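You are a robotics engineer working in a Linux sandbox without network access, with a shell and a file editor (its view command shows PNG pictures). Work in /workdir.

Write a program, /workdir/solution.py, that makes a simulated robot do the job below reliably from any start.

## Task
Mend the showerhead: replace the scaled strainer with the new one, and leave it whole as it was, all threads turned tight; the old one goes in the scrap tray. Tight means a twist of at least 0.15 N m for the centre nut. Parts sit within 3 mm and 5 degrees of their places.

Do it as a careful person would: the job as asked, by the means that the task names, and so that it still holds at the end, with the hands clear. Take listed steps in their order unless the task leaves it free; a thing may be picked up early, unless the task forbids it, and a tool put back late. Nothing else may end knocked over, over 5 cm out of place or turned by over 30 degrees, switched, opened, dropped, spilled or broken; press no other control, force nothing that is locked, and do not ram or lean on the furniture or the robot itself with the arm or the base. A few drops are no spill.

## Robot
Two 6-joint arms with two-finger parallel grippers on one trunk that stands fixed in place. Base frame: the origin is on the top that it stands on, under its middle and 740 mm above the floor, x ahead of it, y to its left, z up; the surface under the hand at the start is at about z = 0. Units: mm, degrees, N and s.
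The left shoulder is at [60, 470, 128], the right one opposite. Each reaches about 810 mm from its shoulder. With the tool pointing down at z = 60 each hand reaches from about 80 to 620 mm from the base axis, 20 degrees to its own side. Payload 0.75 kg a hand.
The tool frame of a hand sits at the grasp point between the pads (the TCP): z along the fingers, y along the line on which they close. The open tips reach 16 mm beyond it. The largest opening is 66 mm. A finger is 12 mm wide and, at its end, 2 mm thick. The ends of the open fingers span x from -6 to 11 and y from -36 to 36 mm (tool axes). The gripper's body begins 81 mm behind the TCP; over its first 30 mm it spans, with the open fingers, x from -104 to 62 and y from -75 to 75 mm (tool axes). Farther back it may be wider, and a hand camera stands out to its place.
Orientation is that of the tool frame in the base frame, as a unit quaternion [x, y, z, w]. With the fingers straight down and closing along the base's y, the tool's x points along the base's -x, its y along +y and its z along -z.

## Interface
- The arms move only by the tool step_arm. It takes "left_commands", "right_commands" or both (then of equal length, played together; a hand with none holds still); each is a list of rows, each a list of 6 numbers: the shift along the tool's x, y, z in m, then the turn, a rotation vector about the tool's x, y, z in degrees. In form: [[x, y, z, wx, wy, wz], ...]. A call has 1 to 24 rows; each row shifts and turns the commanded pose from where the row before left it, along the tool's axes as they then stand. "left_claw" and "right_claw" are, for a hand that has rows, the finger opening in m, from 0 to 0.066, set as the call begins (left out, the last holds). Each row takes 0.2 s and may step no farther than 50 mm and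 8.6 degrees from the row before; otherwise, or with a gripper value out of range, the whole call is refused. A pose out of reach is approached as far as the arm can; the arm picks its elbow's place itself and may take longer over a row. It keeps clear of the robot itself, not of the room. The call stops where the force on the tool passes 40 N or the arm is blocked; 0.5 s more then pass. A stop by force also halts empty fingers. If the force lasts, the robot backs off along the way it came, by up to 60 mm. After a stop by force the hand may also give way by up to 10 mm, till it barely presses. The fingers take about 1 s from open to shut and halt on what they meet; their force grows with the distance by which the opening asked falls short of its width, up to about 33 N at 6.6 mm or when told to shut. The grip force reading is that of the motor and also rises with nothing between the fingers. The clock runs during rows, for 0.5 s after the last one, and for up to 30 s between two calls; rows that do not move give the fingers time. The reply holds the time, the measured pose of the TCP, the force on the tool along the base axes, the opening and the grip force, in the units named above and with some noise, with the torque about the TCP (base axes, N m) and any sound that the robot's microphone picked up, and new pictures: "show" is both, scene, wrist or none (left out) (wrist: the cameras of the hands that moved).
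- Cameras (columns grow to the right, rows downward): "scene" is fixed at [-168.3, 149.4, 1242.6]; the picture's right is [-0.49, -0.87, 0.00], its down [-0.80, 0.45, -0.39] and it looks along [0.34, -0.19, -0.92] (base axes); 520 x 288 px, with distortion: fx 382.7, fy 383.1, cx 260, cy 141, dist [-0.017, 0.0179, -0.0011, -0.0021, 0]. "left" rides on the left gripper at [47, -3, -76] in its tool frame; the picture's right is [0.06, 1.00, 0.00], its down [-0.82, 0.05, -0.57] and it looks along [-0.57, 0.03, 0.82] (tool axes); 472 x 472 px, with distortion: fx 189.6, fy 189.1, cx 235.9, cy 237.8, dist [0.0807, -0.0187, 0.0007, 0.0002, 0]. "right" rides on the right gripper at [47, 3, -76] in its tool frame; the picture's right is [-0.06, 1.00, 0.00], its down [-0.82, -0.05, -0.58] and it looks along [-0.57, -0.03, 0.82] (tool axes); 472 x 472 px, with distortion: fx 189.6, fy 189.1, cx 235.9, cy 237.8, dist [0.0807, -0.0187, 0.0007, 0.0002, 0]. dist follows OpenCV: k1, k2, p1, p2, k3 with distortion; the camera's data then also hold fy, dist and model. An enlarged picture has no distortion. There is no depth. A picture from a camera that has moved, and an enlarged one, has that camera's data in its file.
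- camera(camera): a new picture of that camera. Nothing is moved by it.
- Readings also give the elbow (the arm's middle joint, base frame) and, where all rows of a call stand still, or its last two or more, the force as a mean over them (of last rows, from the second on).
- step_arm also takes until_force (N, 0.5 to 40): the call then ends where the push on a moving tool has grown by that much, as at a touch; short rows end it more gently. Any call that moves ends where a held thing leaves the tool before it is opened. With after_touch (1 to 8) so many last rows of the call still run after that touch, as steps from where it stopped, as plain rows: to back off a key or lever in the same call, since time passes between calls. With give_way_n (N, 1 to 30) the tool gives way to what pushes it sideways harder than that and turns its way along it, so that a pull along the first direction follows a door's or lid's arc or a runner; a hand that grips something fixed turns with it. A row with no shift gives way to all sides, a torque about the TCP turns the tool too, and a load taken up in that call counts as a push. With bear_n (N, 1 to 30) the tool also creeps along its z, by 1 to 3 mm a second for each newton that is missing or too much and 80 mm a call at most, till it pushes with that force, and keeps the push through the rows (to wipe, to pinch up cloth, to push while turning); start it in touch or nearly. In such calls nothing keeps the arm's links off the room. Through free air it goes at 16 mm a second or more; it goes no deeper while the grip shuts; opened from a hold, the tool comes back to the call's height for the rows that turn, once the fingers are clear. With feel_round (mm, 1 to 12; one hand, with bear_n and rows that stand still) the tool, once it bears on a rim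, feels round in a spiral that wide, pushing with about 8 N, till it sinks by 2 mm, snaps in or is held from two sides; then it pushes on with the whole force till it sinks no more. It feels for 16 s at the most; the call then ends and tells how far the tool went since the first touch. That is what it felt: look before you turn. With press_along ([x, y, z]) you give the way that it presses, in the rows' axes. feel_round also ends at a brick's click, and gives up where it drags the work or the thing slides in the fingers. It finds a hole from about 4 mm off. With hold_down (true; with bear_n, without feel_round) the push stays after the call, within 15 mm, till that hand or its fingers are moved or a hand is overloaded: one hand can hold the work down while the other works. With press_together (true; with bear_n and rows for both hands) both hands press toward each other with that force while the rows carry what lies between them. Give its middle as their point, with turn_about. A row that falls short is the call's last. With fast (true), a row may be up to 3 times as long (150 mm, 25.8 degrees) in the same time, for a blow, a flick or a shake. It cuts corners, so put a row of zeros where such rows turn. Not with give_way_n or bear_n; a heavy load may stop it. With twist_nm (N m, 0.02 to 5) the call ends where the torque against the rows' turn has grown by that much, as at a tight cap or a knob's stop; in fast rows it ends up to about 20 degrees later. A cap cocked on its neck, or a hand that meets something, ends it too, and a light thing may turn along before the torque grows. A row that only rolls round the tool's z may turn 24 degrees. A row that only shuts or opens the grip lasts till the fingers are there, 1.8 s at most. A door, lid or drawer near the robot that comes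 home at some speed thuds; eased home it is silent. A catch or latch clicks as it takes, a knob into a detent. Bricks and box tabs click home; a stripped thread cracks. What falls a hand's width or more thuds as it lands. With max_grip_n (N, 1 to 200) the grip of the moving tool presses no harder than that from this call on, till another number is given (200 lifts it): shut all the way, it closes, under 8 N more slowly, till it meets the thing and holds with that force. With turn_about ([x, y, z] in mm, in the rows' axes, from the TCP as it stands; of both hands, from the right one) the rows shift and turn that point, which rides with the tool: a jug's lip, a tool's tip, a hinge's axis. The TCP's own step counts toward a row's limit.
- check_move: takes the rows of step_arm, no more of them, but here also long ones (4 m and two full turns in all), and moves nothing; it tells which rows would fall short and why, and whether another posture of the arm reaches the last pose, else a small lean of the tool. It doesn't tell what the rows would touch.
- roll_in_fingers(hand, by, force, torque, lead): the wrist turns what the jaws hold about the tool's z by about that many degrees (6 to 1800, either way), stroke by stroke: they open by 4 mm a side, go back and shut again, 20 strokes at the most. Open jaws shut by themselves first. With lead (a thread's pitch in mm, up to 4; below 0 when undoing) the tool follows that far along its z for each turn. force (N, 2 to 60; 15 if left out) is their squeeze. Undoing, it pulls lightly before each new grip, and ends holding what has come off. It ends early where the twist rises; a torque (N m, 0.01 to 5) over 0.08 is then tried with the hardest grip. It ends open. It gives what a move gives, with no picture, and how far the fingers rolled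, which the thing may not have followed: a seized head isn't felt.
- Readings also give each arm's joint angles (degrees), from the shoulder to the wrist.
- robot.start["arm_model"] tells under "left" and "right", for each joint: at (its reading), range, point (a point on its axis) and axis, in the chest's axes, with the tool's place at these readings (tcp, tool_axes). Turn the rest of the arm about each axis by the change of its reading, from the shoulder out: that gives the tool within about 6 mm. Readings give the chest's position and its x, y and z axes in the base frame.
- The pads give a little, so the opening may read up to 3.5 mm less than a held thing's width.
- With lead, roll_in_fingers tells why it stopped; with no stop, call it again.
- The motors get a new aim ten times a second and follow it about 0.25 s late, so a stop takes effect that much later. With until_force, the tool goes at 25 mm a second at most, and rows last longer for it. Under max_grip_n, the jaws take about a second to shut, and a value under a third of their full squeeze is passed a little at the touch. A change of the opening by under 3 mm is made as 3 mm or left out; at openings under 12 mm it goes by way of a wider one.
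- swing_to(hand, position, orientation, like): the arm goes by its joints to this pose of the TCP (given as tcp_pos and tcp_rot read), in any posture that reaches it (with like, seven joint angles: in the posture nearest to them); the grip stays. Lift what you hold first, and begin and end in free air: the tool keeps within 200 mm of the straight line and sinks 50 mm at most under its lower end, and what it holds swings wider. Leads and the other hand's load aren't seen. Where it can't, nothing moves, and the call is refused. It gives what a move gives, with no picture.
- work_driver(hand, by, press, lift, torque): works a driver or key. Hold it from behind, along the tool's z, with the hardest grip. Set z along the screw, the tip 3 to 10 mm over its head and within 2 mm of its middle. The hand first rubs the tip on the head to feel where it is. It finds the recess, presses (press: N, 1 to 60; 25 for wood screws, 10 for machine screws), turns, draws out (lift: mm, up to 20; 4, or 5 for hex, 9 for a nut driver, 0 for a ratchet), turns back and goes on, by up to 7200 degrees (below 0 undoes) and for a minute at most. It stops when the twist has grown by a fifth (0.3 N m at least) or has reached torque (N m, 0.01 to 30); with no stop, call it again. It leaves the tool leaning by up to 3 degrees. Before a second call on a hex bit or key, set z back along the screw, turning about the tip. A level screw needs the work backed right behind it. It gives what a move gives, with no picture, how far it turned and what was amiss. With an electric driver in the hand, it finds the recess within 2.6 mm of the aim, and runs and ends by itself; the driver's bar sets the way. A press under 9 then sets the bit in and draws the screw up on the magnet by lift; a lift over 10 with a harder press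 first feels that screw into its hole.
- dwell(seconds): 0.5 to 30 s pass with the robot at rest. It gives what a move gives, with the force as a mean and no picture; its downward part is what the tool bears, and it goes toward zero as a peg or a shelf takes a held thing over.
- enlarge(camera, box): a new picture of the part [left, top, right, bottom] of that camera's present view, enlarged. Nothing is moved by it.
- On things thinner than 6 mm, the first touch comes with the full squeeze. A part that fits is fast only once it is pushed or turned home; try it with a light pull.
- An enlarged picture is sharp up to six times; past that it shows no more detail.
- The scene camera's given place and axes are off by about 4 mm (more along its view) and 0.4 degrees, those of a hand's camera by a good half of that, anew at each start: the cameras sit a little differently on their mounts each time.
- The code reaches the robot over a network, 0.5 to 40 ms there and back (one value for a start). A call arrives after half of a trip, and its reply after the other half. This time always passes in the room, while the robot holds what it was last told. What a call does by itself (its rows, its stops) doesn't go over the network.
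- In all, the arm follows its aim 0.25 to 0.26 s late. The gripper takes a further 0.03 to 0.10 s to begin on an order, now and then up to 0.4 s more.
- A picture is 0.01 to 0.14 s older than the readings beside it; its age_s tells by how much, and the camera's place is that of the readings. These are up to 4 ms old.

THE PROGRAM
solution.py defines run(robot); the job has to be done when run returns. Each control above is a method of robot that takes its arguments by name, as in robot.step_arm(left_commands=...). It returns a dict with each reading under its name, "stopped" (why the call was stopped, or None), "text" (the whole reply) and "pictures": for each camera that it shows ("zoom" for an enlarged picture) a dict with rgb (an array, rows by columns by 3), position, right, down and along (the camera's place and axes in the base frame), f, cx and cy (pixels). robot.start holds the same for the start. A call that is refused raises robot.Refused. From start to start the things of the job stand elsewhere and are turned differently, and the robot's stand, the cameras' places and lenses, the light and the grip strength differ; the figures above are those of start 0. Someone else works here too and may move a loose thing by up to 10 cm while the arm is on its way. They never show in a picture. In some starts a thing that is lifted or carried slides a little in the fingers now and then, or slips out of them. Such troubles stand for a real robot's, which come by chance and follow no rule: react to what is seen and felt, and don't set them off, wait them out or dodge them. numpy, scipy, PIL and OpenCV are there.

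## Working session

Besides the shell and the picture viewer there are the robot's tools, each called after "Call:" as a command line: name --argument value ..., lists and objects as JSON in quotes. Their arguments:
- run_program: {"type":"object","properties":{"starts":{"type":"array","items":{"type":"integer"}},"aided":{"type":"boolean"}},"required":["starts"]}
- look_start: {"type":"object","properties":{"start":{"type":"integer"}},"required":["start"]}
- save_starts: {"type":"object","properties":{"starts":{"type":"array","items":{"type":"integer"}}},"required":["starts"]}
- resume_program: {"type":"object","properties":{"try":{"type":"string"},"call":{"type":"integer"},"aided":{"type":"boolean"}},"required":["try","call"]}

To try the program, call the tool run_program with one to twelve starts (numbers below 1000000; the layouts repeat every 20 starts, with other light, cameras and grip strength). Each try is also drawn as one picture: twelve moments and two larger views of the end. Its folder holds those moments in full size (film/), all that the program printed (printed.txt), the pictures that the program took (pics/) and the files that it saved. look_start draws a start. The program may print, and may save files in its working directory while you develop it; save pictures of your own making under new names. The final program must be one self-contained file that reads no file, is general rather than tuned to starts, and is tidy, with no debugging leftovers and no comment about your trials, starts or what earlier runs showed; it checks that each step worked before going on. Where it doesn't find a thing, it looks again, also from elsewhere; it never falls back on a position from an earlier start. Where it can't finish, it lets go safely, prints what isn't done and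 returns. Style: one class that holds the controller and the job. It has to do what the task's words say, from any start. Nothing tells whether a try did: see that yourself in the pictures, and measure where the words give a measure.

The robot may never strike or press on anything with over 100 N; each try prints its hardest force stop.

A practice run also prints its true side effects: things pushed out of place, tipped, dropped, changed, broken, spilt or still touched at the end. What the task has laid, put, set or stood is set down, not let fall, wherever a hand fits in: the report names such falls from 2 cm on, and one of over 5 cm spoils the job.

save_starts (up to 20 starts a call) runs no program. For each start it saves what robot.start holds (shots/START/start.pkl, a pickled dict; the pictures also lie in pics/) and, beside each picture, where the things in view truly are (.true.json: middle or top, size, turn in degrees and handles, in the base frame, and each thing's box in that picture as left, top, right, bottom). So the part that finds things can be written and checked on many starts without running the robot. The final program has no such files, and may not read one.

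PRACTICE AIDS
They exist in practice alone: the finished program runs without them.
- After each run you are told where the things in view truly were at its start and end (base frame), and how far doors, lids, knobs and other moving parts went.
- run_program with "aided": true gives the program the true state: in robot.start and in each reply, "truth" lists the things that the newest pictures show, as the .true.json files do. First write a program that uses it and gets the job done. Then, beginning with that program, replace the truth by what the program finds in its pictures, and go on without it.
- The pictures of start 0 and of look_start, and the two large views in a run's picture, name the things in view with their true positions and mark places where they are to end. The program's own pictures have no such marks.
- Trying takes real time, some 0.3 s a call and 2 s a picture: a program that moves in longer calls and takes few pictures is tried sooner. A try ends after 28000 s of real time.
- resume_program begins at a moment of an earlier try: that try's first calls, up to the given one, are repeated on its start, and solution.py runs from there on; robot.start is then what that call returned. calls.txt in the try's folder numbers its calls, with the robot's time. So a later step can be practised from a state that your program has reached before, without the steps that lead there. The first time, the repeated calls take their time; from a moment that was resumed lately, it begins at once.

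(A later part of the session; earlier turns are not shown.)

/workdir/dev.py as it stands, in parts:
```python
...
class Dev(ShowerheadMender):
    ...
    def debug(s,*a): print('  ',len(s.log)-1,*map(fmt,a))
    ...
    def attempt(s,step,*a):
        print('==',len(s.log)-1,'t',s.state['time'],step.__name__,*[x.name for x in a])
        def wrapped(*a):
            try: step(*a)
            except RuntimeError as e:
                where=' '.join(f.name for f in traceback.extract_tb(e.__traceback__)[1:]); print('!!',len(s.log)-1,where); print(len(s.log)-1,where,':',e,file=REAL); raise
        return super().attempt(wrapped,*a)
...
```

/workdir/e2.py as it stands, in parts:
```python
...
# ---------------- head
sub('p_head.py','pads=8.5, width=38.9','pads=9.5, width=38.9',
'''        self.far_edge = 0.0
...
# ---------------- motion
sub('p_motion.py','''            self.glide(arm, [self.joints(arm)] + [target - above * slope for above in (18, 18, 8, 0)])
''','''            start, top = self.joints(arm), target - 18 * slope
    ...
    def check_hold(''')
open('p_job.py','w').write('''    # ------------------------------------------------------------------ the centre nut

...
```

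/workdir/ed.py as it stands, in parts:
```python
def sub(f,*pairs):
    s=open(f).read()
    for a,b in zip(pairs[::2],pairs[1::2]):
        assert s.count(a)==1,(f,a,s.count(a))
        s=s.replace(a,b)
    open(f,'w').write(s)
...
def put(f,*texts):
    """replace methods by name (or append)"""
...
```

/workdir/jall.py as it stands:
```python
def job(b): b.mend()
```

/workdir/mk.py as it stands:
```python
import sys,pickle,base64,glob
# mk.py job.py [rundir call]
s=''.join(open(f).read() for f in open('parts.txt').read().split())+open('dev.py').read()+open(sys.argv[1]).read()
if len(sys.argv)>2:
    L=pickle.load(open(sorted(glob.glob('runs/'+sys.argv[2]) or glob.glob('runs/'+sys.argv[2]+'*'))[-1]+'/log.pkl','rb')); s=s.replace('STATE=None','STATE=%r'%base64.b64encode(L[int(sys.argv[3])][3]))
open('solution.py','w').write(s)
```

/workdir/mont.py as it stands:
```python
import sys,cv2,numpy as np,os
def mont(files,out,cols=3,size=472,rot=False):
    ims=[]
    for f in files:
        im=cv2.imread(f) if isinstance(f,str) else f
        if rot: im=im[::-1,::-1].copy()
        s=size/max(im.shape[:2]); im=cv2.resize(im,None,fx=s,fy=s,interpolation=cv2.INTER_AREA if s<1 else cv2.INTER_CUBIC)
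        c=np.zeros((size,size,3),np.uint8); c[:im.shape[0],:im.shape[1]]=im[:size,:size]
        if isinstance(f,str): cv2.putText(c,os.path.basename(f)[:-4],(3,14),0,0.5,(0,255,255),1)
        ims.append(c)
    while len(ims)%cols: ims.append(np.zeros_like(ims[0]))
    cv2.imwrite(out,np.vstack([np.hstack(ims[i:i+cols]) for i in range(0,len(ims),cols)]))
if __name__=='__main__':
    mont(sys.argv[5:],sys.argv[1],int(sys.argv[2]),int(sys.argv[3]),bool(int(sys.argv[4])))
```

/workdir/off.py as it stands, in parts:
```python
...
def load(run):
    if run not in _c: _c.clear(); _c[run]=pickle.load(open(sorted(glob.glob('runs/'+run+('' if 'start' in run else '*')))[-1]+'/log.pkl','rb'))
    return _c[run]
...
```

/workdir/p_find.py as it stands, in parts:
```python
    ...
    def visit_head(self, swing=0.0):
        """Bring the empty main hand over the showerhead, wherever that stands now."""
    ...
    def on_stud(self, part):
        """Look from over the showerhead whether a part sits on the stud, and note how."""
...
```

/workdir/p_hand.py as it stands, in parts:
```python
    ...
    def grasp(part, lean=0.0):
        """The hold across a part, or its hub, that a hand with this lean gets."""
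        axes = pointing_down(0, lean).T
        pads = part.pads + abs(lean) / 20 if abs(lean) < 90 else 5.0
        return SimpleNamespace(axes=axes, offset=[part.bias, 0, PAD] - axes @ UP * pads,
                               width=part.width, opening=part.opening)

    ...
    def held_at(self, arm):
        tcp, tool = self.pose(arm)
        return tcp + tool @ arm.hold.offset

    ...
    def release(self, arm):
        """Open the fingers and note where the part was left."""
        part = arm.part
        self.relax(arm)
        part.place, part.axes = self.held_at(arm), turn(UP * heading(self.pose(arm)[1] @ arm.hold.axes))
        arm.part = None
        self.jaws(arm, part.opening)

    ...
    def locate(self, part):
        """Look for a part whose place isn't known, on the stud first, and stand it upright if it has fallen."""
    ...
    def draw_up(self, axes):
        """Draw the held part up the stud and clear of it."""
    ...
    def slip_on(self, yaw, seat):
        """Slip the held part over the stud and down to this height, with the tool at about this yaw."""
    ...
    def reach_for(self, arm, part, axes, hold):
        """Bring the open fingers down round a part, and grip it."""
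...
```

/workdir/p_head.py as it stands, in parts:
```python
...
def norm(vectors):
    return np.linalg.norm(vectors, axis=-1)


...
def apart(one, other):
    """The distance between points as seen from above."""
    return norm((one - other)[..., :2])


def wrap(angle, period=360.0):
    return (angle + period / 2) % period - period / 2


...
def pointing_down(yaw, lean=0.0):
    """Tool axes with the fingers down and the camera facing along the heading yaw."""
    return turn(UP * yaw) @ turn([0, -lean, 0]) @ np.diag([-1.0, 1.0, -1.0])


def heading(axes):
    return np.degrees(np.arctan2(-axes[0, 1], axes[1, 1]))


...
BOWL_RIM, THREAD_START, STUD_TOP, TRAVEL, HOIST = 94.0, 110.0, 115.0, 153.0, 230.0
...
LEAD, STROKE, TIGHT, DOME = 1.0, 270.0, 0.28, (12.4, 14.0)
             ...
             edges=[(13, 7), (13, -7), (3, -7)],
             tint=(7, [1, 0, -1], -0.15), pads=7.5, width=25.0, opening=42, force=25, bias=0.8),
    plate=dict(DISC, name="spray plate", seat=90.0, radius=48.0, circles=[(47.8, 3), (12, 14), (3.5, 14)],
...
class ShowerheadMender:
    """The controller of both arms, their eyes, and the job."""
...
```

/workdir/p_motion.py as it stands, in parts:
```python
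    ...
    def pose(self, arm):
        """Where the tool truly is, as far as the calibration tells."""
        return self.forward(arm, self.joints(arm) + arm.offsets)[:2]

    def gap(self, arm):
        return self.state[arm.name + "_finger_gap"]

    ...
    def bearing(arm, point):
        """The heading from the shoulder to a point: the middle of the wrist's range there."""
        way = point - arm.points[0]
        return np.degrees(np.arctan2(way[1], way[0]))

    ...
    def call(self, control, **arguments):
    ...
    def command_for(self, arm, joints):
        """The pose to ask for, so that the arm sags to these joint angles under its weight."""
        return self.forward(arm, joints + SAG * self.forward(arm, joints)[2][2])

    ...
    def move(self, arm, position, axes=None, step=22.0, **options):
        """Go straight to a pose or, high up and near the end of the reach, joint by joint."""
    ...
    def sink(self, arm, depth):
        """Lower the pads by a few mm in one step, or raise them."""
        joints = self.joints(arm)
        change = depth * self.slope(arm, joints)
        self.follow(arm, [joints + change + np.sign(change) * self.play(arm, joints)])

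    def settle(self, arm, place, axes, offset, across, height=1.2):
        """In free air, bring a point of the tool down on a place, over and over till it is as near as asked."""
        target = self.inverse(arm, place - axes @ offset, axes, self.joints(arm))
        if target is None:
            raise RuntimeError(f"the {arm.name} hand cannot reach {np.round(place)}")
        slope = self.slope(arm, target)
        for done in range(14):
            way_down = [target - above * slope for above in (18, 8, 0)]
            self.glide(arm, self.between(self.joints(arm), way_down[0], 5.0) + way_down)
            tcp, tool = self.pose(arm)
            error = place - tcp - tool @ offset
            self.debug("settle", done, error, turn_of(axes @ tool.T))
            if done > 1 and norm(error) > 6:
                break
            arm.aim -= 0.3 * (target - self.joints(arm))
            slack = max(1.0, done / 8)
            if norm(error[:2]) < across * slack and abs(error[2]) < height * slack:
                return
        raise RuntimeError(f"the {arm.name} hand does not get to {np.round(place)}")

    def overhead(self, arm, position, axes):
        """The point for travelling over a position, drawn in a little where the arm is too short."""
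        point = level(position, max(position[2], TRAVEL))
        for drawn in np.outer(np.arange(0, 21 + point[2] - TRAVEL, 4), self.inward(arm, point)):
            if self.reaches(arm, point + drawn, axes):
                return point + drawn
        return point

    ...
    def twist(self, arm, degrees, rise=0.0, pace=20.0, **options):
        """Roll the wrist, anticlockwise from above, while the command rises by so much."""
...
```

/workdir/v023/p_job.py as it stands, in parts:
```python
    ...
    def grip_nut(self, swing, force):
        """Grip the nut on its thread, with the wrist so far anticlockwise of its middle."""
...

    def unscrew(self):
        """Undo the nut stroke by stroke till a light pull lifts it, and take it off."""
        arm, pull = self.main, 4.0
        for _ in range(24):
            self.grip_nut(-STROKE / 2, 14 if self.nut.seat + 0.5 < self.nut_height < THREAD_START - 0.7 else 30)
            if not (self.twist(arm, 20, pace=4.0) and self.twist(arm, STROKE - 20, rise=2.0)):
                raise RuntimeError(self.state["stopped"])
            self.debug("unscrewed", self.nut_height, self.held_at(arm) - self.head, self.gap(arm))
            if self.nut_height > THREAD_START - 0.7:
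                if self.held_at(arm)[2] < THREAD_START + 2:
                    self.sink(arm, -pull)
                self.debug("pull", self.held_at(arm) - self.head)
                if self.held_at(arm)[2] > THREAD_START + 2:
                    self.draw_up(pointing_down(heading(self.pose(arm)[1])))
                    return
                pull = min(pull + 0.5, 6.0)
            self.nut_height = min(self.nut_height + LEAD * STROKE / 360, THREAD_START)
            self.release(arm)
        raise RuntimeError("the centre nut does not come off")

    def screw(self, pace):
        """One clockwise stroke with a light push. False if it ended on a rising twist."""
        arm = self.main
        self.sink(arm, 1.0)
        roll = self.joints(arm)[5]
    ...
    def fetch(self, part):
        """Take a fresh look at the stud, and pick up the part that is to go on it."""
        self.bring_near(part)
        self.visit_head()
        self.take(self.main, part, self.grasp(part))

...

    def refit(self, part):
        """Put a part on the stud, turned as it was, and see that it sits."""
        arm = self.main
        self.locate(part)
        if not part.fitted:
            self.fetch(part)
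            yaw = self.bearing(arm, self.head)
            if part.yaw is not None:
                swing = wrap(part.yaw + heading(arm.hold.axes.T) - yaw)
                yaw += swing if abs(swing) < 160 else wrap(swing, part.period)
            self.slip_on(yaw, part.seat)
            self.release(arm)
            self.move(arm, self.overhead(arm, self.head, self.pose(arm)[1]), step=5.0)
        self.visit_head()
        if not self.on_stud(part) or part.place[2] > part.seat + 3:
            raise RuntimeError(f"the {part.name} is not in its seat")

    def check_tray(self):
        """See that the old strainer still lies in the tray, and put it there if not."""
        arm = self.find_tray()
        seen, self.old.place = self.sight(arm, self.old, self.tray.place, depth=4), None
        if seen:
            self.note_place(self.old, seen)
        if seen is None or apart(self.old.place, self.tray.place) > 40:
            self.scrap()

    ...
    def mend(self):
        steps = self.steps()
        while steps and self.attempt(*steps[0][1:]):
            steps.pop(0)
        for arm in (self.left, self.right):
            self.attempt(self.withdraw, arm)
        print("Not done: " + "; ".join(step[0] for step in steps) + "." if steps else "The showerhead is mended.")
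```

View /workdir/runs/025_start27/film.png

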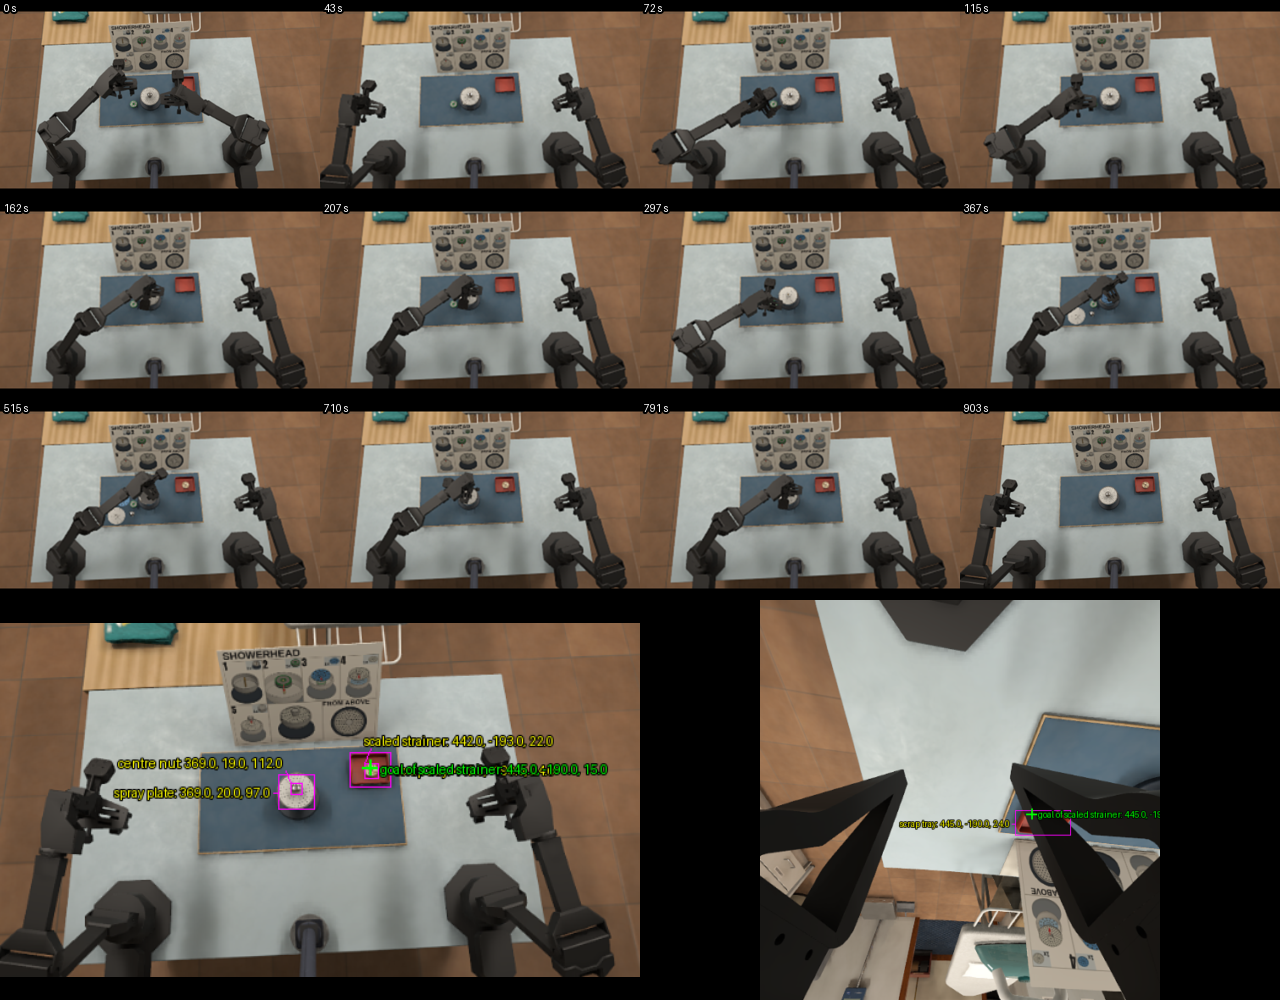

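```bash
cd /workdir && python3 - <<'E'
from off import *
L=load('025_start27')
for i in (0,len(L)-12,len(L)-20,len(L)-30):
    for j in range(i,len(L)):
        if L[j][2].get('truth'):
            print(j); [print('  ',{k:v for k,v in t.items() if k not in('box','boxes')}) for t in L[j][2]['truth'] if 'centre' not in t or j==0]; break
E
sed -n '/^== .*remove centre/,/^== .*remove spray/p' runs/025_start27/out.txt | head -70
```

```text
0
   {'name': 'new strainer', 'centre': [344.0, 105.0, 18.0], 'size': [40.0, 38.0, 14.0], 'yaw': -176.0, 'tilt': 0, 'foot_top_z': [11.0, 25.0]}
   {'name': 'spray plate', 'centre': [365.0, 10.0, 97.0], 'size': [96.0, 93.0, 14.0], 'yaw': -90.0, 'tilt': 0, 'foot_top_z': [90.0, 104.0]}
   {'name': 'centre nut', 'centre': [365.0, 10.0, 112.0], 'size': [27.0, 27.0, 17.0], 'yaw': -90.0, 'tilt': 0, 'foot_top_z': [104.0, 121.0]}
   {'name': 'scrap tray', 'top': [445.0, -190.0, 15.0], 'size': [100.0, 80.0], 'yaw': -90.0}
   {'name': 'showerhead', 'centre': [365.0, 10.0, 63.0], 'size': [124.0, 124.0, 104.0], 'yaw': -90.0, 'tilt': 0, 'foot_top_z': [11.0, 115.0]}
   {'name': 'showerhead work board', 'centre': [375.0, 10.0, 6.0], 'size': [580.0, 300.0, 11.0], 'yaw': -90.0, 'tilt': 0, 'foot_top_z': [0.0, 11.0]}
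   {'name': 'scrap tray', 'centre': [445.0, -190.0, 24.0], 'size': [110.0, 90.0, 25.0], 'yaw': -90.0, 'tilt': 0, 'foot_top_z': [11.0, 36.0]}
   {'name': 'showerhead leaflet', 'centre': [641.0, -10.0, 133.0], 'size': [420.0, 193.0, 265.0], 'yaw': -89.0, 'tilt': 0, 'foot_top_z': [0.0, 265.0]}
577
   {'name': 'scrap tray', 'top': [445.0, -190.0, 15.0], 'size': [100.0, 80.0], 'yaw': -90.0}
569
   {'name': 'scrap tray', 'top': [445.0, -190.0, 15.0], 'size': [100.0, 80.0], 'yaw': -90.0}
559
   {'name': 'scrap tray', 'top': [445.0, -190.0, 15.0], 'size': [100.0, 80.0], 'yaw': -90.0}
== 74 t 121.5 remove centre nut
   76 spot centre nut [-77.08 103.49  11.  ]
   79 head <[360.94   8.76  90.16] [ 0.1 -0.2  1.4] 0.89>
   81 head <[360.98   8.61  90.28] [ 0.1 -0.2  1.4] 0.85>
   82 on_stud centre nut [360.98   8.61   0.  ] <[361.12   8.45 104.76]  0.89>
   83 settle 0 [0.12 0.41 4.3 ] [-0.39 -0.37 -0.04]
   84 settle 1 [-0.13 -0.77  5.42] [-0.42 -0.23  0.02]
   85 settle 2 [0.04 0.8  0.56] [-0.01  0.14  0.06]
   90 unscrewed 104.00 [ -0.41  -0.86 104.62] 24.60
   94 head <[361.01   8.91  89.98] [ 0.1 -0.2  1.3] 0.76>
   95 on_stud centre nut [361.01   8.91   0.  ] <[361.56   8.51 105.41]  0.72>
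   96 settle 0 [1.04 0.56 0.27] [ 0.15  0.07 -0.04]
   97 settle 1 [-0.43 -0.41  2.18] [-0.21  0.1  -0.04]
   98 settle 2 [-0.07  0.24 -0.76] [0.08 0.06 0.08]
   103 unscrewed 104.75 [  0.56   0.22 105.56] 25.00
   107 head <[362.23  10.48  90.18] [ 0.1 -0.2  3.4] 0.73>
   108 on_stud centre nut [362.23  10.48   0.  ] <[362.43  10.34 106.02]  0.72>
   109 settle 0 [-0.56 -0.31 -0.58] [-0.02 -0.25 -0.09]
   114 unscrewed 105.50 [  0.27   2.68 106.56] 24.60
   118 head <[362.65  14.    90.19] [ 0.1 -0.2  7.7] 0.71>
   119 on_stud centre nut [362.65  14.     0.  ] <[363.09  13.7  106.77]  0.70>
   120 settle 0 [ 0.02 -0.24 -0.13] [-0.01  0.21 -0.  ]
   125 unscrewed 106.25 [  1.58   1.31 107.18] 24.60
   129 head <[364.14  16.31  90.17] [ 0.1 -0.2 10.4] 0.75>
   130 on_stud centre nut [364.14  16.31   0.  ] <[364.26  16.3  107.51]  0.69>
   131 settle 0 [ 0.13 -1.14 -0.94] [-0.04  0.09 -0.04]
   132 settle 1 [-0.28  0.42  0.12] [-0.08 -0.38 -0.03]
   137 unscrewed 107.00 [ -0.25  -0.41 107.55] 25.00
   141 head <[364.09  16.45  90.13] [ 0.1 -0.2 10.3] 0.70>
   142 on_stud centre nut [364.09  16.45   0.  ] <[364.27  16.09 108.04]  0.67>
   143 settle 0 [ 0.45  0.5  -0.59] [ 0.16 -0.16  0.27]
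   148 unscrewed 107.75 [  0.    -0.45 108.22] 25.00
   152 head <[363.94  16.56  89.71] [ 0.2 -0.1 10.3] 0.73>
   153 on_stud centre nut [363.94  16.56   0.  ] <[364.25  16.1  108.97]  0.70>
   154 settle 0 [0.38 0.83 0.32] [-0.04 -0.04 -0.05]
   155 settle 1 [-0.21 -1.04  3.85] [-0.34 -0.1  -0.16]
   156 settle 2 [-0.13  0.38 -0.1 ] [ 0.15 -0.09 -0.07]
   161 unscrewed 108.50 [  1.23   0.61 109.77] 24.60
   165 head <[365.22  18.11  90.17] [ 0.1 -0.2 12.3] 0.70>
   166 on_stud centre nut [365.22  18.11   0.  ] <[365.53  17.68 109.81]  0.69>
   167 settle 0 [-0.05 -0.66 -0.53] [ 0.1   0.28 -0.12]
   172 unscrewed 109.25 [ -0.22  -0.97 109.56] 24.60
   176 head <[365.13  18.2   90.19] [ 0.1 -0.2 12.3] 0.74>
   177 on_stud centre nut [365.13  18.2    0.  ] <[365.49  17.64 110.76]  0.71>
   178 settle 0 [ 0.56  0.42 -0.66] [ 0.04 -0.05  0.24]
   183 unscrewed 110.00 [ -2.88  -2.53 117.18] 24.30
   183 pull [ -2.88  -2.53 117.18]
   185 hold centre nut [ 2.27 -0.   18.65] ([ 2.01 -0.29 18.14] [0. 0. 0.] 0.79)
   186 head <[365.24  18.13  90.2 ] [-0.  -0.1 12.4] 0.62>
   190 hold centre nut [ 2.01 -0.29 18.14] ([ 2.69 -0.13 18.03] [0. 0. 0.] 0.72)
   192 hold centre nut [ 2.69 -0.13 18.03] ([ 2.3  -0.28 18.07] [0. 0. 0.] 0.61)
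   195 lowered centre nut [0.06 0.69 0.32]
   199 confirm centre nut [283.85 113.08  11.46] <[283.71 112.67  11.67]  0.73>
== 199 t 309.7 remove spray plate
```

```bash
cd /workdir && cat > jcreep.py <<'E'
def job(b):
    rng=np.random.default_rng(int(abs(b.state['left_tcp_pos'][0]*1000+b.state['right_tcp_pos'][1]*77)))
    b.attempt(b.survey); arm=b.main; last=None
    b.note=lambda n,k,r: b.log.append(0)
    for k in range(34):
        up=k==0 or k<5 or (k-5)%8>=4
        mode=rng.choice(['r2','r0','r-2','s1','r1']) if up else 'screw'; force=30 if k==0 else int(rng.choice([8,14])); pace=int(rng.choice([10,20]))
        b.grip_nut(-STROKE/2 if up else STROKE/2,force)
        if last: print('CREEP',*last[1:],'%.2f'%apart(b.head,last[0]))
        last=(b.head.copy(),k,mode,force,pace,'%.2f'%arm.hold.offset[0],'%.0f'%apart(b.head,arm.points[0]))
        if up:
            if mode=='s1': b.sink(arm,1.0)
            b.twist(arm,20,pace=4.0); b.twist(arm,STROKE-20,rise=float(mode[1:]) if mode[0]=='r' else 0,pace=pace)
            b.nut_height+=.75; b.release(arm)
        else: b.screw(pace)
E
python3 mk.py jcreep.py
```

```text
(no output)
```

Call:
run_program --starts '[27,26,24,28,22,23,20,21,25,29,5,16]' --aided true

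```text
start 27: the program ran to its end; ended at 775 s after 494 calls; force stops 0; side effects: none; picture: runs/028_start27/film.png
truly, at the start (base frame, mm): new strainer middle [344.0, 105.0, 18.0], turned -176.0 degrees; spray plate middle [365.0, 10.0, 97.0], turned -90.0 degrees; centre nut middle [365.0, 10.0, 112.0], turned -90.0 degrees; scrap tray top [445.0, -190.0, 15.0], turned -90.0 degrees; showerhead middle [365.0, 10.0, 63.0], turned -90.0 degrees; showerhead work board middle [375.0, 10.0, 6.0], turned -90.0 degrees; scrap tray middle [445.0, -190.0, 24.0], turned -90.0 degrees; showerhead leaflet middle [641.0, -10.0, 133.0], turned -89.0 degrees
truly, at the end (base frame, mm): new strainer middle [343.0, 106.0, 18.0], turned -176.0 degrees; spray plate middle [366.0, 14.0, 97.0], turned -87.0 degrees; centre nut middle [366.0, 14.0, 114.0], turned 99.0 degrees; scrap tray top [444.0, -189.0, 15.0], turned -90.0 degrees; showerhead middle [366.0, 14.0, 63.0], turned -87.0 degrees; showerhead work board middle [374.0, 11.0, 6.0], turned -90.0 degrees; scrap tray middle [444.0, -189.0, 24.0], turned -90.0 degrees; showerhead leaflet middle [641.0, -10.0, 133.0], turned -89.0 degrees
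CREEP 32 screw 8 10 2.00 548 0.56

start 26: the program ran to its end; ended at 898 s after 533 calls; force stops 0; side effects: none; picture: runs/028_start26/film.png
truly, at the start (base frame, mm): new strainer middle [384.0, 199.0, 18.0], turned -81.0 degrees; spray plate middle [265.0, -40.0, 97.0], turned -90.0 degrees; centre nut middle [265.0, -40.0, 112.0], turned -90.0 degrees; scrap tray top [345.0, -240.0, 15.0], turned -90.0 degrees; scrap tray middle [345.0, -240.0, 24.0], turned -90.0 degrees; showerhead middle [265.0, -40.0, 63.0], turned -90.0 degrees; showerhead work board middle [275.0, -40.0, 6.0], turned -90.0 degrees; showerhead leaflet middle [540.0, -56.0, 133.0], turned -89.0 degrees
truly, at the end (base frame, mm): new strainer middle [383.0, 198.0, 18.0], turned -80.0 degrees; spray plate middle [265.0, -43.0, 97.0], turned -91.0 degrees; centre nut middle [264.0, -43.0, 114.0], turned 86.0 degrees; scrap tray top [344.0, -241.0, 15.0], turned -90.0 degrees; showerhead middle [264.0, -43.0, 63.0], turned -91.0 degrees; showerhead work board middle [274.0, -41.0, 6.0], turned -90.0 degrees; scrap tray middle [344.0, -241.0, 24.0], turned -90.0 degrees; showerhead leaflet middle [540.0, -56.0, 133.0], turned -89.0 degrees
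CREEP 32 screw 14 20 1.01 475 0.22

start 24: the program ran to its end; ended at 764 s after 469 calls; force stops 0; side effects: none; picture: runs/028_start24/film.png
truly, at the start (base frame, mm): new strainer middle [485.0, -4.0, 18.0], turned -71.0 degrees; spray plate middle [365.0, -40.0, 97.0], turned -90.0 degrees; centre nut middle [365.0, -40.0, 112.0], turned -90.0 degrees; scrap tray top [445.0, -240.0, 15.0], turned -90.0 degrees; showerhead middle [365.0, -40.0, 63.0], turned -90.0 degrees; scrap tray middle [445.0, -240.0, 24.0], turned -90.0 degrees; showerhead work board middle [375.0, -40.0, 6.0], turned -90.0 degrees; showerhead leaflet middle [647.0, -69.0, 133.0], turned -89.0 degrees
truly, at the end (base frame, mm): new strainer middle [485.0, -4.0, 18.0], turned -70.0 degrees; spray plate middle [364.0, -41.0, 97.0], turned -90.0 degrees; centre nut middle [364.0, -41.0, 114.0], turned 77.0 degrees; scrap tray top [445.0, -240.0, 15.0], turned -90.0 degrees; showerhead middle [364.0, -41.0, 63.0], turned -90.0 degrees; showerhead work board middle [375.0, -40.0, 6.0], turned -90.0 degrees; scrap tray middle [445.0, -240.0, 24.0], turned -90.0 degrees; showerhead leaflet middle [647.0, -69.0, 133.0], turned -89.0 degrees
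CREEP 32 screw 14 10 0.84 521 0.44

start 28: the program ran to its end; ended at 777 s after 497 calls; force stops 0; side effects: none; picture: runs/028_start28/film.png
truly, at the start (base frame, mm): new strainer middle [460.0, 299.0, 18.0], turned -125.0 degrees; spray plate middle [365.0, 10.0, 97.0], turned -90.0 degrees; centre nut middle [365.0, 10.0, 112.0], turned -90.0 degrees; scrap tray top [445.0, -190.0, 15.0], turned -90.0 degrees; showerhead middle [365.0, 10.0, 63.0], turned -90.0 degrees; scrap tray middle [445.0, -190.0, 24.0], turned -90.0 degrees; showerhead work board middle [375.0, 10.0, 6.0], turned -90.0 degrees; showerhead leaflet middle [655.0, -93.0, 133.0], turned -90.0 degrees
truly, at the end (base frame, mm): new strainer middle [460.0, 300.0, 18.0], turned -125.0 degrees; spray plate middle [365.0, 12.0, 97.0], turned -88.0 degrees; centre nut middle [365.0, 12.0, 114.0], turned 102.0 degrees; scrap tray top [445.0, -189.0, 15.0], turned -90.0 degrees; showerhead middle [365.0, 12.0, 63.0], turned -88.0 degrees; showerhead work board middle [375.0, 11.0, 6.0], turned -90.0 degrees; scrap tray middle [445.0, -189.0, 24.0], turned -90.0 degrees; showerhead leaflet middle [655.0, -93.0, 133.0], turned -90.0 degrees
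CREEP 32 screw 8 10 0.16 546 0.50

start 22: the program ran to its end; ended at 807 s after 493 calls; force stops 0; side effects: none; picture: runs/028_start22/film.png
truly, at the start (base frame, mm): new strainer middle [344.0, 132.0, 18.0], turned -56.0 degrees; spray plate middle [265.0, -40.0, 97.0], turned -90.0 degrees; centre nut middle [265.0, -40.0, 112.0], turned -90.0 degrees; scrap tray top [345.0, -240.0, 15.0], turned -90.0 degrees; scrap tray middle [345.0, -240.0, 24.0], turned -90.0 degrees; showerhead middle [265.0, -40.0, 63.0], turned -90.0 degrees; showerhead work board middle [275.0, -40.0, 6.0], turned -90.0 degrees; showerhead leaflet middle [547.0, 11.0, 133.0], turned -92.0 degrees
truly, at the end (base frame, mm): new strainer middle [344.0, 132.0, 18.0], turned -56.0 degrees; spray plate middle [265.0, -40.0, 97.0], turned -90.0 degrees; centre nut middle [265.0, -40.0, 114.0], turned 88.0 degrees; scrap tray top [345.0, -240.0, 15.0], turned -90.0 degrees; showerhead middle [265.0, -40.0, 63.0], turned -90.0 degrees; showerhead work board middle [275.0, -40.0, 6.0], turned -90.0 degrees; scrap tray middle [345.0, -240.0, 24.0], turned -90.0 degrees; showerhead leaflet middle [547.0, 11.0, 133.0], turned -92.0 degrees; dispenser work board middle [435.0, 256.0, -160.0], turned -90.0 degrees
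CREEP 32 screw 14 10 0.62 473 0.18

start 23: the program ran to its end; ended at 858 s after 528 calls; force stops 0; side effects: none; picture: runs/028_start23/film.png
truly, at the start (base frame, mm): new strainer middle [321.0, 81.0, 18.0], turned 136.0 degrees; spray plate middle [315.0, -40.0, 97.0], turned -90.0 degrees; centre nut middle [315.0, -40.0, 112.0], turned -90.0 degrees; scrap tray top [395.0, -240.0, 15.0], turned -90.0 degrees; showerhead middle [315.0, -40.0, 63.0], turned -90.0 degrees; scrap tray middle [395.0, -240.0, 24.0], turned -90.0 degrees; showerhead work board middle [325.0, -40.0, 6.0], turned -90.0 degrees; showerhead leaflet middle [600.0, -71.0, 133.0], turned -91.0 degrees
truly, at the end (base frame, mm): new strainer middle [320.0, 80.0, 18.0], turned 137.0 degrees; spray plate middle [315.0, -45.0, 97.0], turned -93.0 degrees; centre nut middle [316.0, -45.0, 114.0], turned 81.0 degrees; scrap tray top [394.0, -241.0, 15.0], turned -90.0 degrees; showerhead middle [316.0, -45.0, 63.0], turned -93.0 degrees; showerhead work board middle [324.0, -41.0, 6.0], turned -90.0 degrees; scrap tray middle [394.0, -241.0, 24.0], turned -90.0 degrees; showerhead leaflet middle [600.0, -71.0, 133.0], turned -91.0 degrees
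CREEP 32 screw 14 20 1.18 499 0.40

start 20: the program ran to its end; ended at 782 s after 484 calls; force stops 0; side effects: none; picture: runs/028_start20/film.png
truly, at the start (base frame, mm): new strainer middle [292.0, 85.0, 18.0], turned 152.0 degrees; spray plate middle [265.0, -40.0, 97.0], turned -90.0 degrees; centre nut middle [265.0, -40.0, 112.0], turned -90.0 degrees; scrap tray top [345.0, -240.0, 15.0], turned -90.0 degrees; showerhead middle [265.0, -40.0, 63.0], turned -90.0 degrees; scrap tray middle [345.0, -240.0, 24.0], turned -90.0 degrees; showerhead leaflet middle [539.0, -29.0, 133.0], turned -90.0 degrees; showerhead work board middle [275.0, -40.0, 6.0], turned -90.0 degrees
truly, at the end (base frame, mm): new strainer middle [292.0, 85.0, 18.0], turned 152.0 degrees; spray plate middle [264.0, -40.0, 97.0], turned -90.0 degrees; centre nut middle [264.0, -40.0, 114.0], turned 86.0 degrees; showerhead middle [264.0, -40.0, 63.0], turned -90.0 degrees; showerhead work board middle [275.0, -40.0, 6.0], turned -90.0 degrees; scrap tray middle [345.0, -240.0, 24.0], turned -90.0 degrees; showerhead leaflet middle [539.0, -29.0, 133.0], turned -90.0 degrees
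CREEP 32 screw 14 10 0.35 474 0.18

start 21: the program ran to its end; ended at 929 s after 544 calls; force stops 0; side effects: none; picture: runs/028_start21/film.png
truly, at the start (base frame, mm): new strainer middle [344.0, 207.0, 18.0], turned -54.0 degrees; spray plate middle [315.0, 10.0, 97.0], turned -90.0 degrees; centre nut middle [315.0, 10.0, 112.0], turned -90.0 degrees; scrap tray top [395.0, -190.0, 15.0], turned -90.0 degrees; showerhead middle [315.0, 10.0, 63.0], turned -90.0 degrees; showerhead work board middle [325.0, 10.0, 6.0], turned -90.0 degrees; scrap tray middle [395.0, -190.0, 24.0], turned -90.0 degrees; showerhead leaflet middle [599.0, -3.0, 133.0], turned -89.0 degrees
truly, at the end (base frame, mm): new strainer middle [344.0, 207.0, 18.0], turned -54.0 degrees; spray plate middle [321.0, 19.0, 97.0], turned -79.0 degrees; centre nut middle [321.0, 19.0, 114.0], turned 94.0 degrees; scrap tray top [395.0, -190.0, 15.0], turned -90.0 degrees; showerhead middle [321.0, 19.0, 63.0], turned -79.0 degrees; showerhead work board middle [325.0, 10.0, 6.0], turned -90.0 degrees; scrap tray middle [395.0, -190.0, 24.0], turned -90.0 degrees; showerhead leaflet middle [599.0, -3.0, 133.0], turned -89.0 degrees
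CREEP 32 screw 8 10 0.79 519 0.15

start 25: the program ran to its end; ended at 736 s after 454 calls; force stops 0; side effects: none; picture: runs/028_start25/film.png
truly, at the start (base frame, mm): new strainer middle [346.0, 156.0, 18.0], turned -145.0 degrees; spray plate middle [315.0, -90.0, 97.0], turned -90.0 degrees; centre nut middle [315.0, -90.0, 112.0], turned -90.0 degrees; scrap tray top [395.0, -290.0, 15.0], turned -90.0 degrees; showerhead middle [315.0, -90.0, 63.0], turned -90.0 degrees; showerhead work board middle [325.0, -90.0, 6.0], turned -90.0 degrees; scrap tray middle [395.0, -290.0, 24.0], turned -90.0 degrees; showerhead leaflet middle [597.0, -85.0, 133.0], turned -91.0 degrees
truly, at the end (base frame, mm): new strainer middle [346.0, 156.0, 18.0], turned -145.0 degrees; spray plate middle [315.0, -91.0, 97.0], turned -91.0 degrees; centre nut middle [315.0, -91.0, 114.0], turned 77.0 degrees; scrap tray top [395.0, -290.0, 15.0], turned -90.0 degrees; showerhead middle [315.0, -91.0, 63.0], turned -91.0 degrees; showerhead work board middle [325.0, -90.0, 6.0], turned -90.0 degrees; scrap tray middle [395.0, -290.0, 24.0], turned -90.0 degrees; showerhead leaflet middle [597.0, -85.0, 133.0], turned -91.0 degrees
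CREEP 32 screw 8 10 1.10 459 0.25

start 29: the program ran to its end; ended at 734 s after 447 calls; force stops 0; side effects: none; picture: runs/028_start29/film.png
truly, at the start (base frame, mm): new strainer middle [293.0, 343.0, 18.0], turned -33.0 degrees; spray plate middle [215.0, 60.0, 97.0], turned -90.0 degrees; centre nut middle [215.0, 60.0, 112.0], turned -90.0 degrees; scrap tray top [295.0, -140.0, 15.0], turned -90.0 degrees; showerhead middle [215.0, 60.0, 63.0], turned -90.0 degrees; scrap tray middle [295.0, -140.0, 24.0], turned -90.0 degrees; showerhead work board middle [225.0, 60.0, 6.0], turned -90.0 degrees; showerhead leaflet middle [503.0, 139.0, 133.0], turned -91.0 degrees
truly, at the end (base frame, mm): new strainer middle [293.0, 343.0, 18.0], turned -33.0 degrees; spray plate middle [215.0, 59.0, 97.0], turned -90.0 degrees; centre nut middle [215.0, 60.0, 114.0], turned 90.0 degrees; scrap tray top [295.0, -140.0, 15.0], turned -90.0 degrees; showerhead middle [215.0, 60.0, 63.0], turned -90.0 degrees; showerhead work board middle [225.0, 60.0, 6.0], turned -90.0 degrees; scrap tray middle [295.0, -140.0, 24.0], turned -90.0 degrees; showerhead leaflet middle [503.0, 139.0, 133.0], turned -91.0 degrees
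CREEP 32 screw 14 20 0.22 440 0.41

start 5: the program ran to its end; ended at 719 s after 455 calls; force stops 0; side effects: none; picture: runs/028_start5/film.png
truly, at the start (base frame, mm): new strainer middle [346.0, 156.0, 18.0], turned -145.0 degrees; spray plate middle [315.0, -90.0, 97.0], turned -90.0 degrees; centre nut middle [315.0, -90.0, 112.0], turned -90.0 degrees; scrap tray top [395.0, -290.0, 15.0], turned -90.0 degrees; showerhead middle [315.0, -90.0, 63.0], turned -90.0 degrees; scrap tray middle [395.0, -290.0, 24.0], turned -90.0 degrees; showerhead work board middle [325.0, -90.0, 6.0], turned -90.0 degrees; showerhead leaflet middle [597.0, -85.0, 133.0], turned -91.0 degrees
truly, at the end (base frame, mm): new strainer middle [346.0, 156.0, 18.0], turned -145.0 degrees; spray plate middle [315.0, -92.0, 97.0], turned -91.0 degrees; centre nut middle [315.0, -92.0, 114.0], turned 79.0 degrees; scrap tray top [395.0, -290.0, 15.0], turned -90.0 degrees; showerhead middle [315.0, -92.0, 63.0], turned -91.0 degrees; showerhead work board middle [325.0, -90.0, 6.0], turned -90.0 degrees; scrap tray middle [395.0, -290.0, 24.0], turned -90.0 degrees; showerhead leaflet middle [597.0, -85.0, 133.0], turned -91.0 degrees
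CREEP 32 screw 8 10 0.54 458 0.05

start 16: the program ran to its end; ended at 736 s after 454 calls; force stops 0; side effects: none; picture: runs/028_start16/film.png
truly, at the start (base frame, mm): new strainer middle [383.0, 141.0, 18.0], turned 106.0 degrees; spray plate middle [365.0, -90.0, 97.0], turned -90.0 degrees; centre nut middle [365.0, -90.0, 112.0], turned -90.0 degrees; scrap tray top [445.0, -290.0, 15.0], turned -90.0 degrees; showerhead middle [365.0, -90.0, 63.0], turned -90.0 degrees; scrap tray middle [445.0, -290.0, 24.0], turned -90.0 degrees; showerhead work board middle [375.0, -90.0, 6.0], turned -90.0 degrees; showerhead leaflet middle [644.0, -128.0, 133.0], turned -88.0 degrees
truly, at the end (base frame, mm): new strainer middle [382.0, 140.0, 18.0], turned 106.0 degrees; spray plate middle [364.0, -92.0, 97.0], turned -90.0 degrees; centre nut middle [364.0, -92.0, 114.0], turned 74.0 degrees; scrap tray top [444.0, -291.0, 15.0], turned -90.0 degrees; showerhead middle [364.0, -92.0, 63.0], turned -90.0 degrees; showerhead work board middle [374.0, -91.0, 6.0], turned -90.0 degrees; scrap tray middle [444.0, -291.0, 24.0], turned -90.0 degrees; showerhead leaflet middle [644.0, -128.0, 133.0], turned -88.0 degrees
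CREEP 32 screw 8 20 1.37 482 0.07
```

```bash
cd /workdir && python3 mk.py jall.py; python3 - <<'E'
import glob,numpy as np,collections
R=[l.split()[1:]+[f] for f in glob.glob('runs/028*/out.txt') for l in open(f) if l.startswith('CREEP')]
def tab(key):
    G=collections.defaultdict(list)
    for r in R: G[key(r)].append(float(r[6]))
    for k in sorted(G): v=np.array(G[k]); print(k,len(v),'mean %.2f max %.1f n>1: %d'%(v.mean(),v.max(),(v>1).sum()))
    print()
tab(lambda r:(r[1],r[2])); tab(lambda r:(r[1]=='screw',r[3])); tab(lambda r:(r[1]=='screw',round(float(r[4])*2)/2)); tab(lambda r:r[7])
for r in R:
    if float(r[6])>1: print(r)
E
```

```text
('r-2', '14') 11 mean 0.31 max 0.8 n>1: 0
('r-2', '30') 2 mean 0.47 max 0.7 n>1: 0
('r-2', '8') 18 mean 0.25 max 0.7 n>1: 0
('r0', '14') 20 mean 0.23 max 0.5 n>1: 0
('r0', '30') 4 mean 0.22 max 0.3 n>1: 0
('r0', '8') 30 mean 0.39 max 3.6 n>1: 1
('r1', '14') 19 mean 0.44 max 3.1 n>1: 2
('r1', '30') 3 mean 0.30 max 0.4 n>1: 0
('r1', '8') 28 mean 0.25 max 0.5 n>1: 0
('r2', '14') 23 mean 0.36 max 1.9 n>1: 1
('r2', '30') 2 mean 0.35 max 0.6 n>1: 0
('r2', '8') 16 mean 0.41 max 2.2 n>1: 1
('s1', '14') 10 mean 0.23 max 0.5 n>1: 0
('s1', '30') 1 mean 0.32 max 0.3 n>1: 0
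('s1', '8') 17 mean 0.29 max 0.6 n>1: 0
('screw', '14') 91 mean 0.26 max 0.7 n>1: 0
('screw', '8') 101 mean 0.28 max 0.7 n>1: 0

(False, '10') 90 mean 0.34 max 3.1 n>1: 3
(False, '20') 114 mean 0.30 max 3.6 n>1: 2
(True, '10') 101 mean 0.27 max 0.7 n>1: 0
(True, '20') 91 mean 0.28 max 0.7 n>1: 0

(False, -1.0) 2 mean 0.17 max 0.3 n>1: 0
(False, -0.5) 8 mean 0.26 max 0.7 n>1: 0
(False, 0.0) 24 mean 0.22 max 0.4 n>1: 0
(False, 0.5) 42 mean 0.24 max 0.8 n>1: 0
(False, 1.0) 57 mean 0.25 max 0.7 n>1: 0
(False, 1.5) 44 mean 0.48 max 3.6 n>1: 4
(False, 2.0) 19 mean 0.37 max 0.8 n>1: 0
(False, 2.5) 6 mean 0.76 max 3.1 n>1: 1
(False, 3.0) 2 mean 0.28 max 0.6 n>1: 0
(True, -1.0) 1 mean 0.31 max 0.3 n>1: 0
(True, -0.5) 4 mean 0.32 max 0.6 n>1: 0
(True, 0.0) 27 mean 0.26 max 0.5 n>1: 0
(True, 0.5) 39 mean 0.24 max 0.6 n>1: 0
(True, 1.0) 63 mean 0.29 max 0.7 n>1: 0
(True, 1.5) 39 mean 0.23 max 0.6 n>1: 0
(True, 2.0) 11 mean 0.41 max 0.6 n>1: 0
(True, 2.5) 7 mean 0.37 max 0.5 n>1: 0
(True, 3.0) 1 mean 0.23 max 0.2 n>1: 0

runs/028_start16/out.txt 33 mean 0.19 max 0.6 n>1: 0
runs/028_start20/out.txt 33 mean 0.27 max 0.6 n>1: 0
runs/028_start21/out.txt 33 mean 0.54 max 3.6 n>1: 4
runs/028_start22/out.txt 33 mean 0.20 max 0.4 n>1: 0
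runs/028_start23/out.txt 33 mean 0.46 max 1.9 n>1: 1
runs/028_start24/out.txt 33 mean 0.27 max 0.7 n>1: 0
runs/028_start25/out.txt 33 mean 0.26 max 0.6 n>1: 0
runs/028_start26/out.txt 33 mean 0.27 max 0.8 n>1: 0
runs/028_start27/out.txt 33 mean 0.32 max 0.8 n>1: 0
runs/028_start28/out.txt 33 mean 0.29 max 0.8 n>1: 0
runs/028_start29/out.txt 33 mean 0.26 max 0.4 n>1: 0
runs/028_start5/out.txt 33 mean 0.23 max 0.8 n>1: 0

['4', 'r2', '14', '10', '1.63', '502', '1.87', 'runs/028_start23/out.txt']
['3', 'r1', '14', '10', '2.63', '524', '3.11', 'runs/028_start21/out.txt']
['9', 'r1', '14', '20', '1.33', '523', '1.27', 'runs/028_start21/out.txt']
['19', 'r0', '8', '20', '1.68', '522', '3.56', 'runs/028_start21/out.txt']
['27', 'r2', '8', '10', '1.64', '520', '2.18', 'runs/028_start21/out.txt']
```

```bash
cd /workdir; python3 - <<'E'
from ed import *
put('p_job.py','''
    def unscrew(self):
        """Undo the nut stroke by stroke, with a light push that steadies the showerhead, till a light pull lifts it."""
        arm, pull = self.main, 4.0
        for _ in range(24):
            self.grip_nut(-STROKE / 2, 14 if self.nut.seat + 0.5 < self.nut_height < THREAD_START - 0.7 else 30)
            nearly_off = self.nut_height > THREAD_START - 0.7
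            if not nearly_off:
                self.sink(arm, 1.0)
            if not (self.twist(arm, 20, pace=4.0) and self.twist(arm, STROKE - 20, rise=2.0 * nearly_off)):
                raise RuntimeError(self.state["stopped"])
            self.debug("unscrewed", self.nut_height, self.held_at(arm) - self.head, self.gap(arm))
            if nearly_off:
                if self.held_at(arm)[2] < THREAD_START + 2:
                    self.sink(arm, -pull)
                self.debug("pull", self.held_at(arm) - self.head)
                if self.held_at(arm)[2] > THREAD_START + 2:
                    self.draw_up(pointing_down(heading(self.pose(arm)[1])))
                    return
                pull = min(pull + 0.5, 6.0)
            self.nut_height = min(self.nut_height + LEAD * STROKE / 360, THREAD_START)
            self.release(arm)
        raise RuntimeError("the centre nut does not come off")
''','''
    def refit(self, part):
        """Put a part on the stud, and see that it sits and is turned as it was."""
        arm = self.main
        self.locate(part)
        if not part.fitted:
            self.fetch(part)
            yaw = self.bearing(arm, self.head)
            if part.yaw is not None:
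                swing = wrap(part.yaw + heading(arm.hold.axes.T) - yaw)
                yaw += swing if abs(swing) < 160 else wrap(swing, part.period)
            self.slip_on(yaw, part.seat)
        for corrections_left in (2, 1, 0):
            if arm.part:
                self.release(arm)
                self.move(arm, self.overhead(arm, self.head, self.pose(arm)[1]), step=5.0)
            self.visit_head()
            if not self.on_stud(part) or part.place[2] > part.seat + 3:
                raise RuntimeError(f"the {part.name} is not in its seat")
            error = 0.0 if part.yaw is None else wrap(part.yaw - heading(part.axes), part.period)
            if abs(error) < 2.5 or not corrections_left:
                return
            self.reach_for(arm, part, self.pose(arm)[1], self.grasp(part))
            self.twist(arm, error, pace=2.0)
''')
sub('p_job.py','self.reach_for(arm, part, self.pose(arm)[1], self.grasp(part))','self.reach_for(arm, part, pointing_down(self.bearing(arm, self.head)), self.grasp(part))')
sub('p_head.py','bias=0.8','bias=0.6')
sub('p_motion.py','if done > 1 and norm(error) > 6:','if done > 1 and max(norm(error[:2]), -error[2]) > 6:')
E
cat > jinj.py <<'E'
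def job(b):
    rng=np.random.default_rng(int(abs(b.state['left_tcp_pos'][0]*1000+b.state['right_tcp_pos'][1]*77))+SEED)
    left=[3]; plain=ShowerheadMender.drive
    def drive(s,arm,path,claw=None,**k):
        if arm.part and left[0] and claw is None and len(path)>4:
            d=s.command_for(arm,path[-1])[0]-s.command_for(arm,arm.aim)[0]
            near=apart(s.pose(arm)[0],s.head)<30; end=apart(s.pose(arm)[0]+d,s.head)<30
            p=(.45 if near else .25 if end else .06) if norm(d[:2])>40 else .03 if norm(d)>20 else 0
            if rng.random()<p:
                left[0]-=1; n=int(rng.integers(1,min(len(path)-1,6 if near else 99))); name=arm.part.name
                plain(s,arm,path[:n]); at=s.held_at(arm)-s.head
                plain(s,arm,path[n:n+2],claw=55); s.call('dwell',seconds=1.5); s.call('camera',camera='scene')
                print(len(s.log)-1,'DROP',name,at.round(),file=REAL); print('DROP',len(s.log)-1,name,at)
                s.state=dict(s.state,stopped='injected'); return False
        return plain(s,arm,path,claw,**k)
    Dev.drive=drive
    b.mend()
SEED=0
E
python3 mk.py jinj.py
```

```text
(no output)
```

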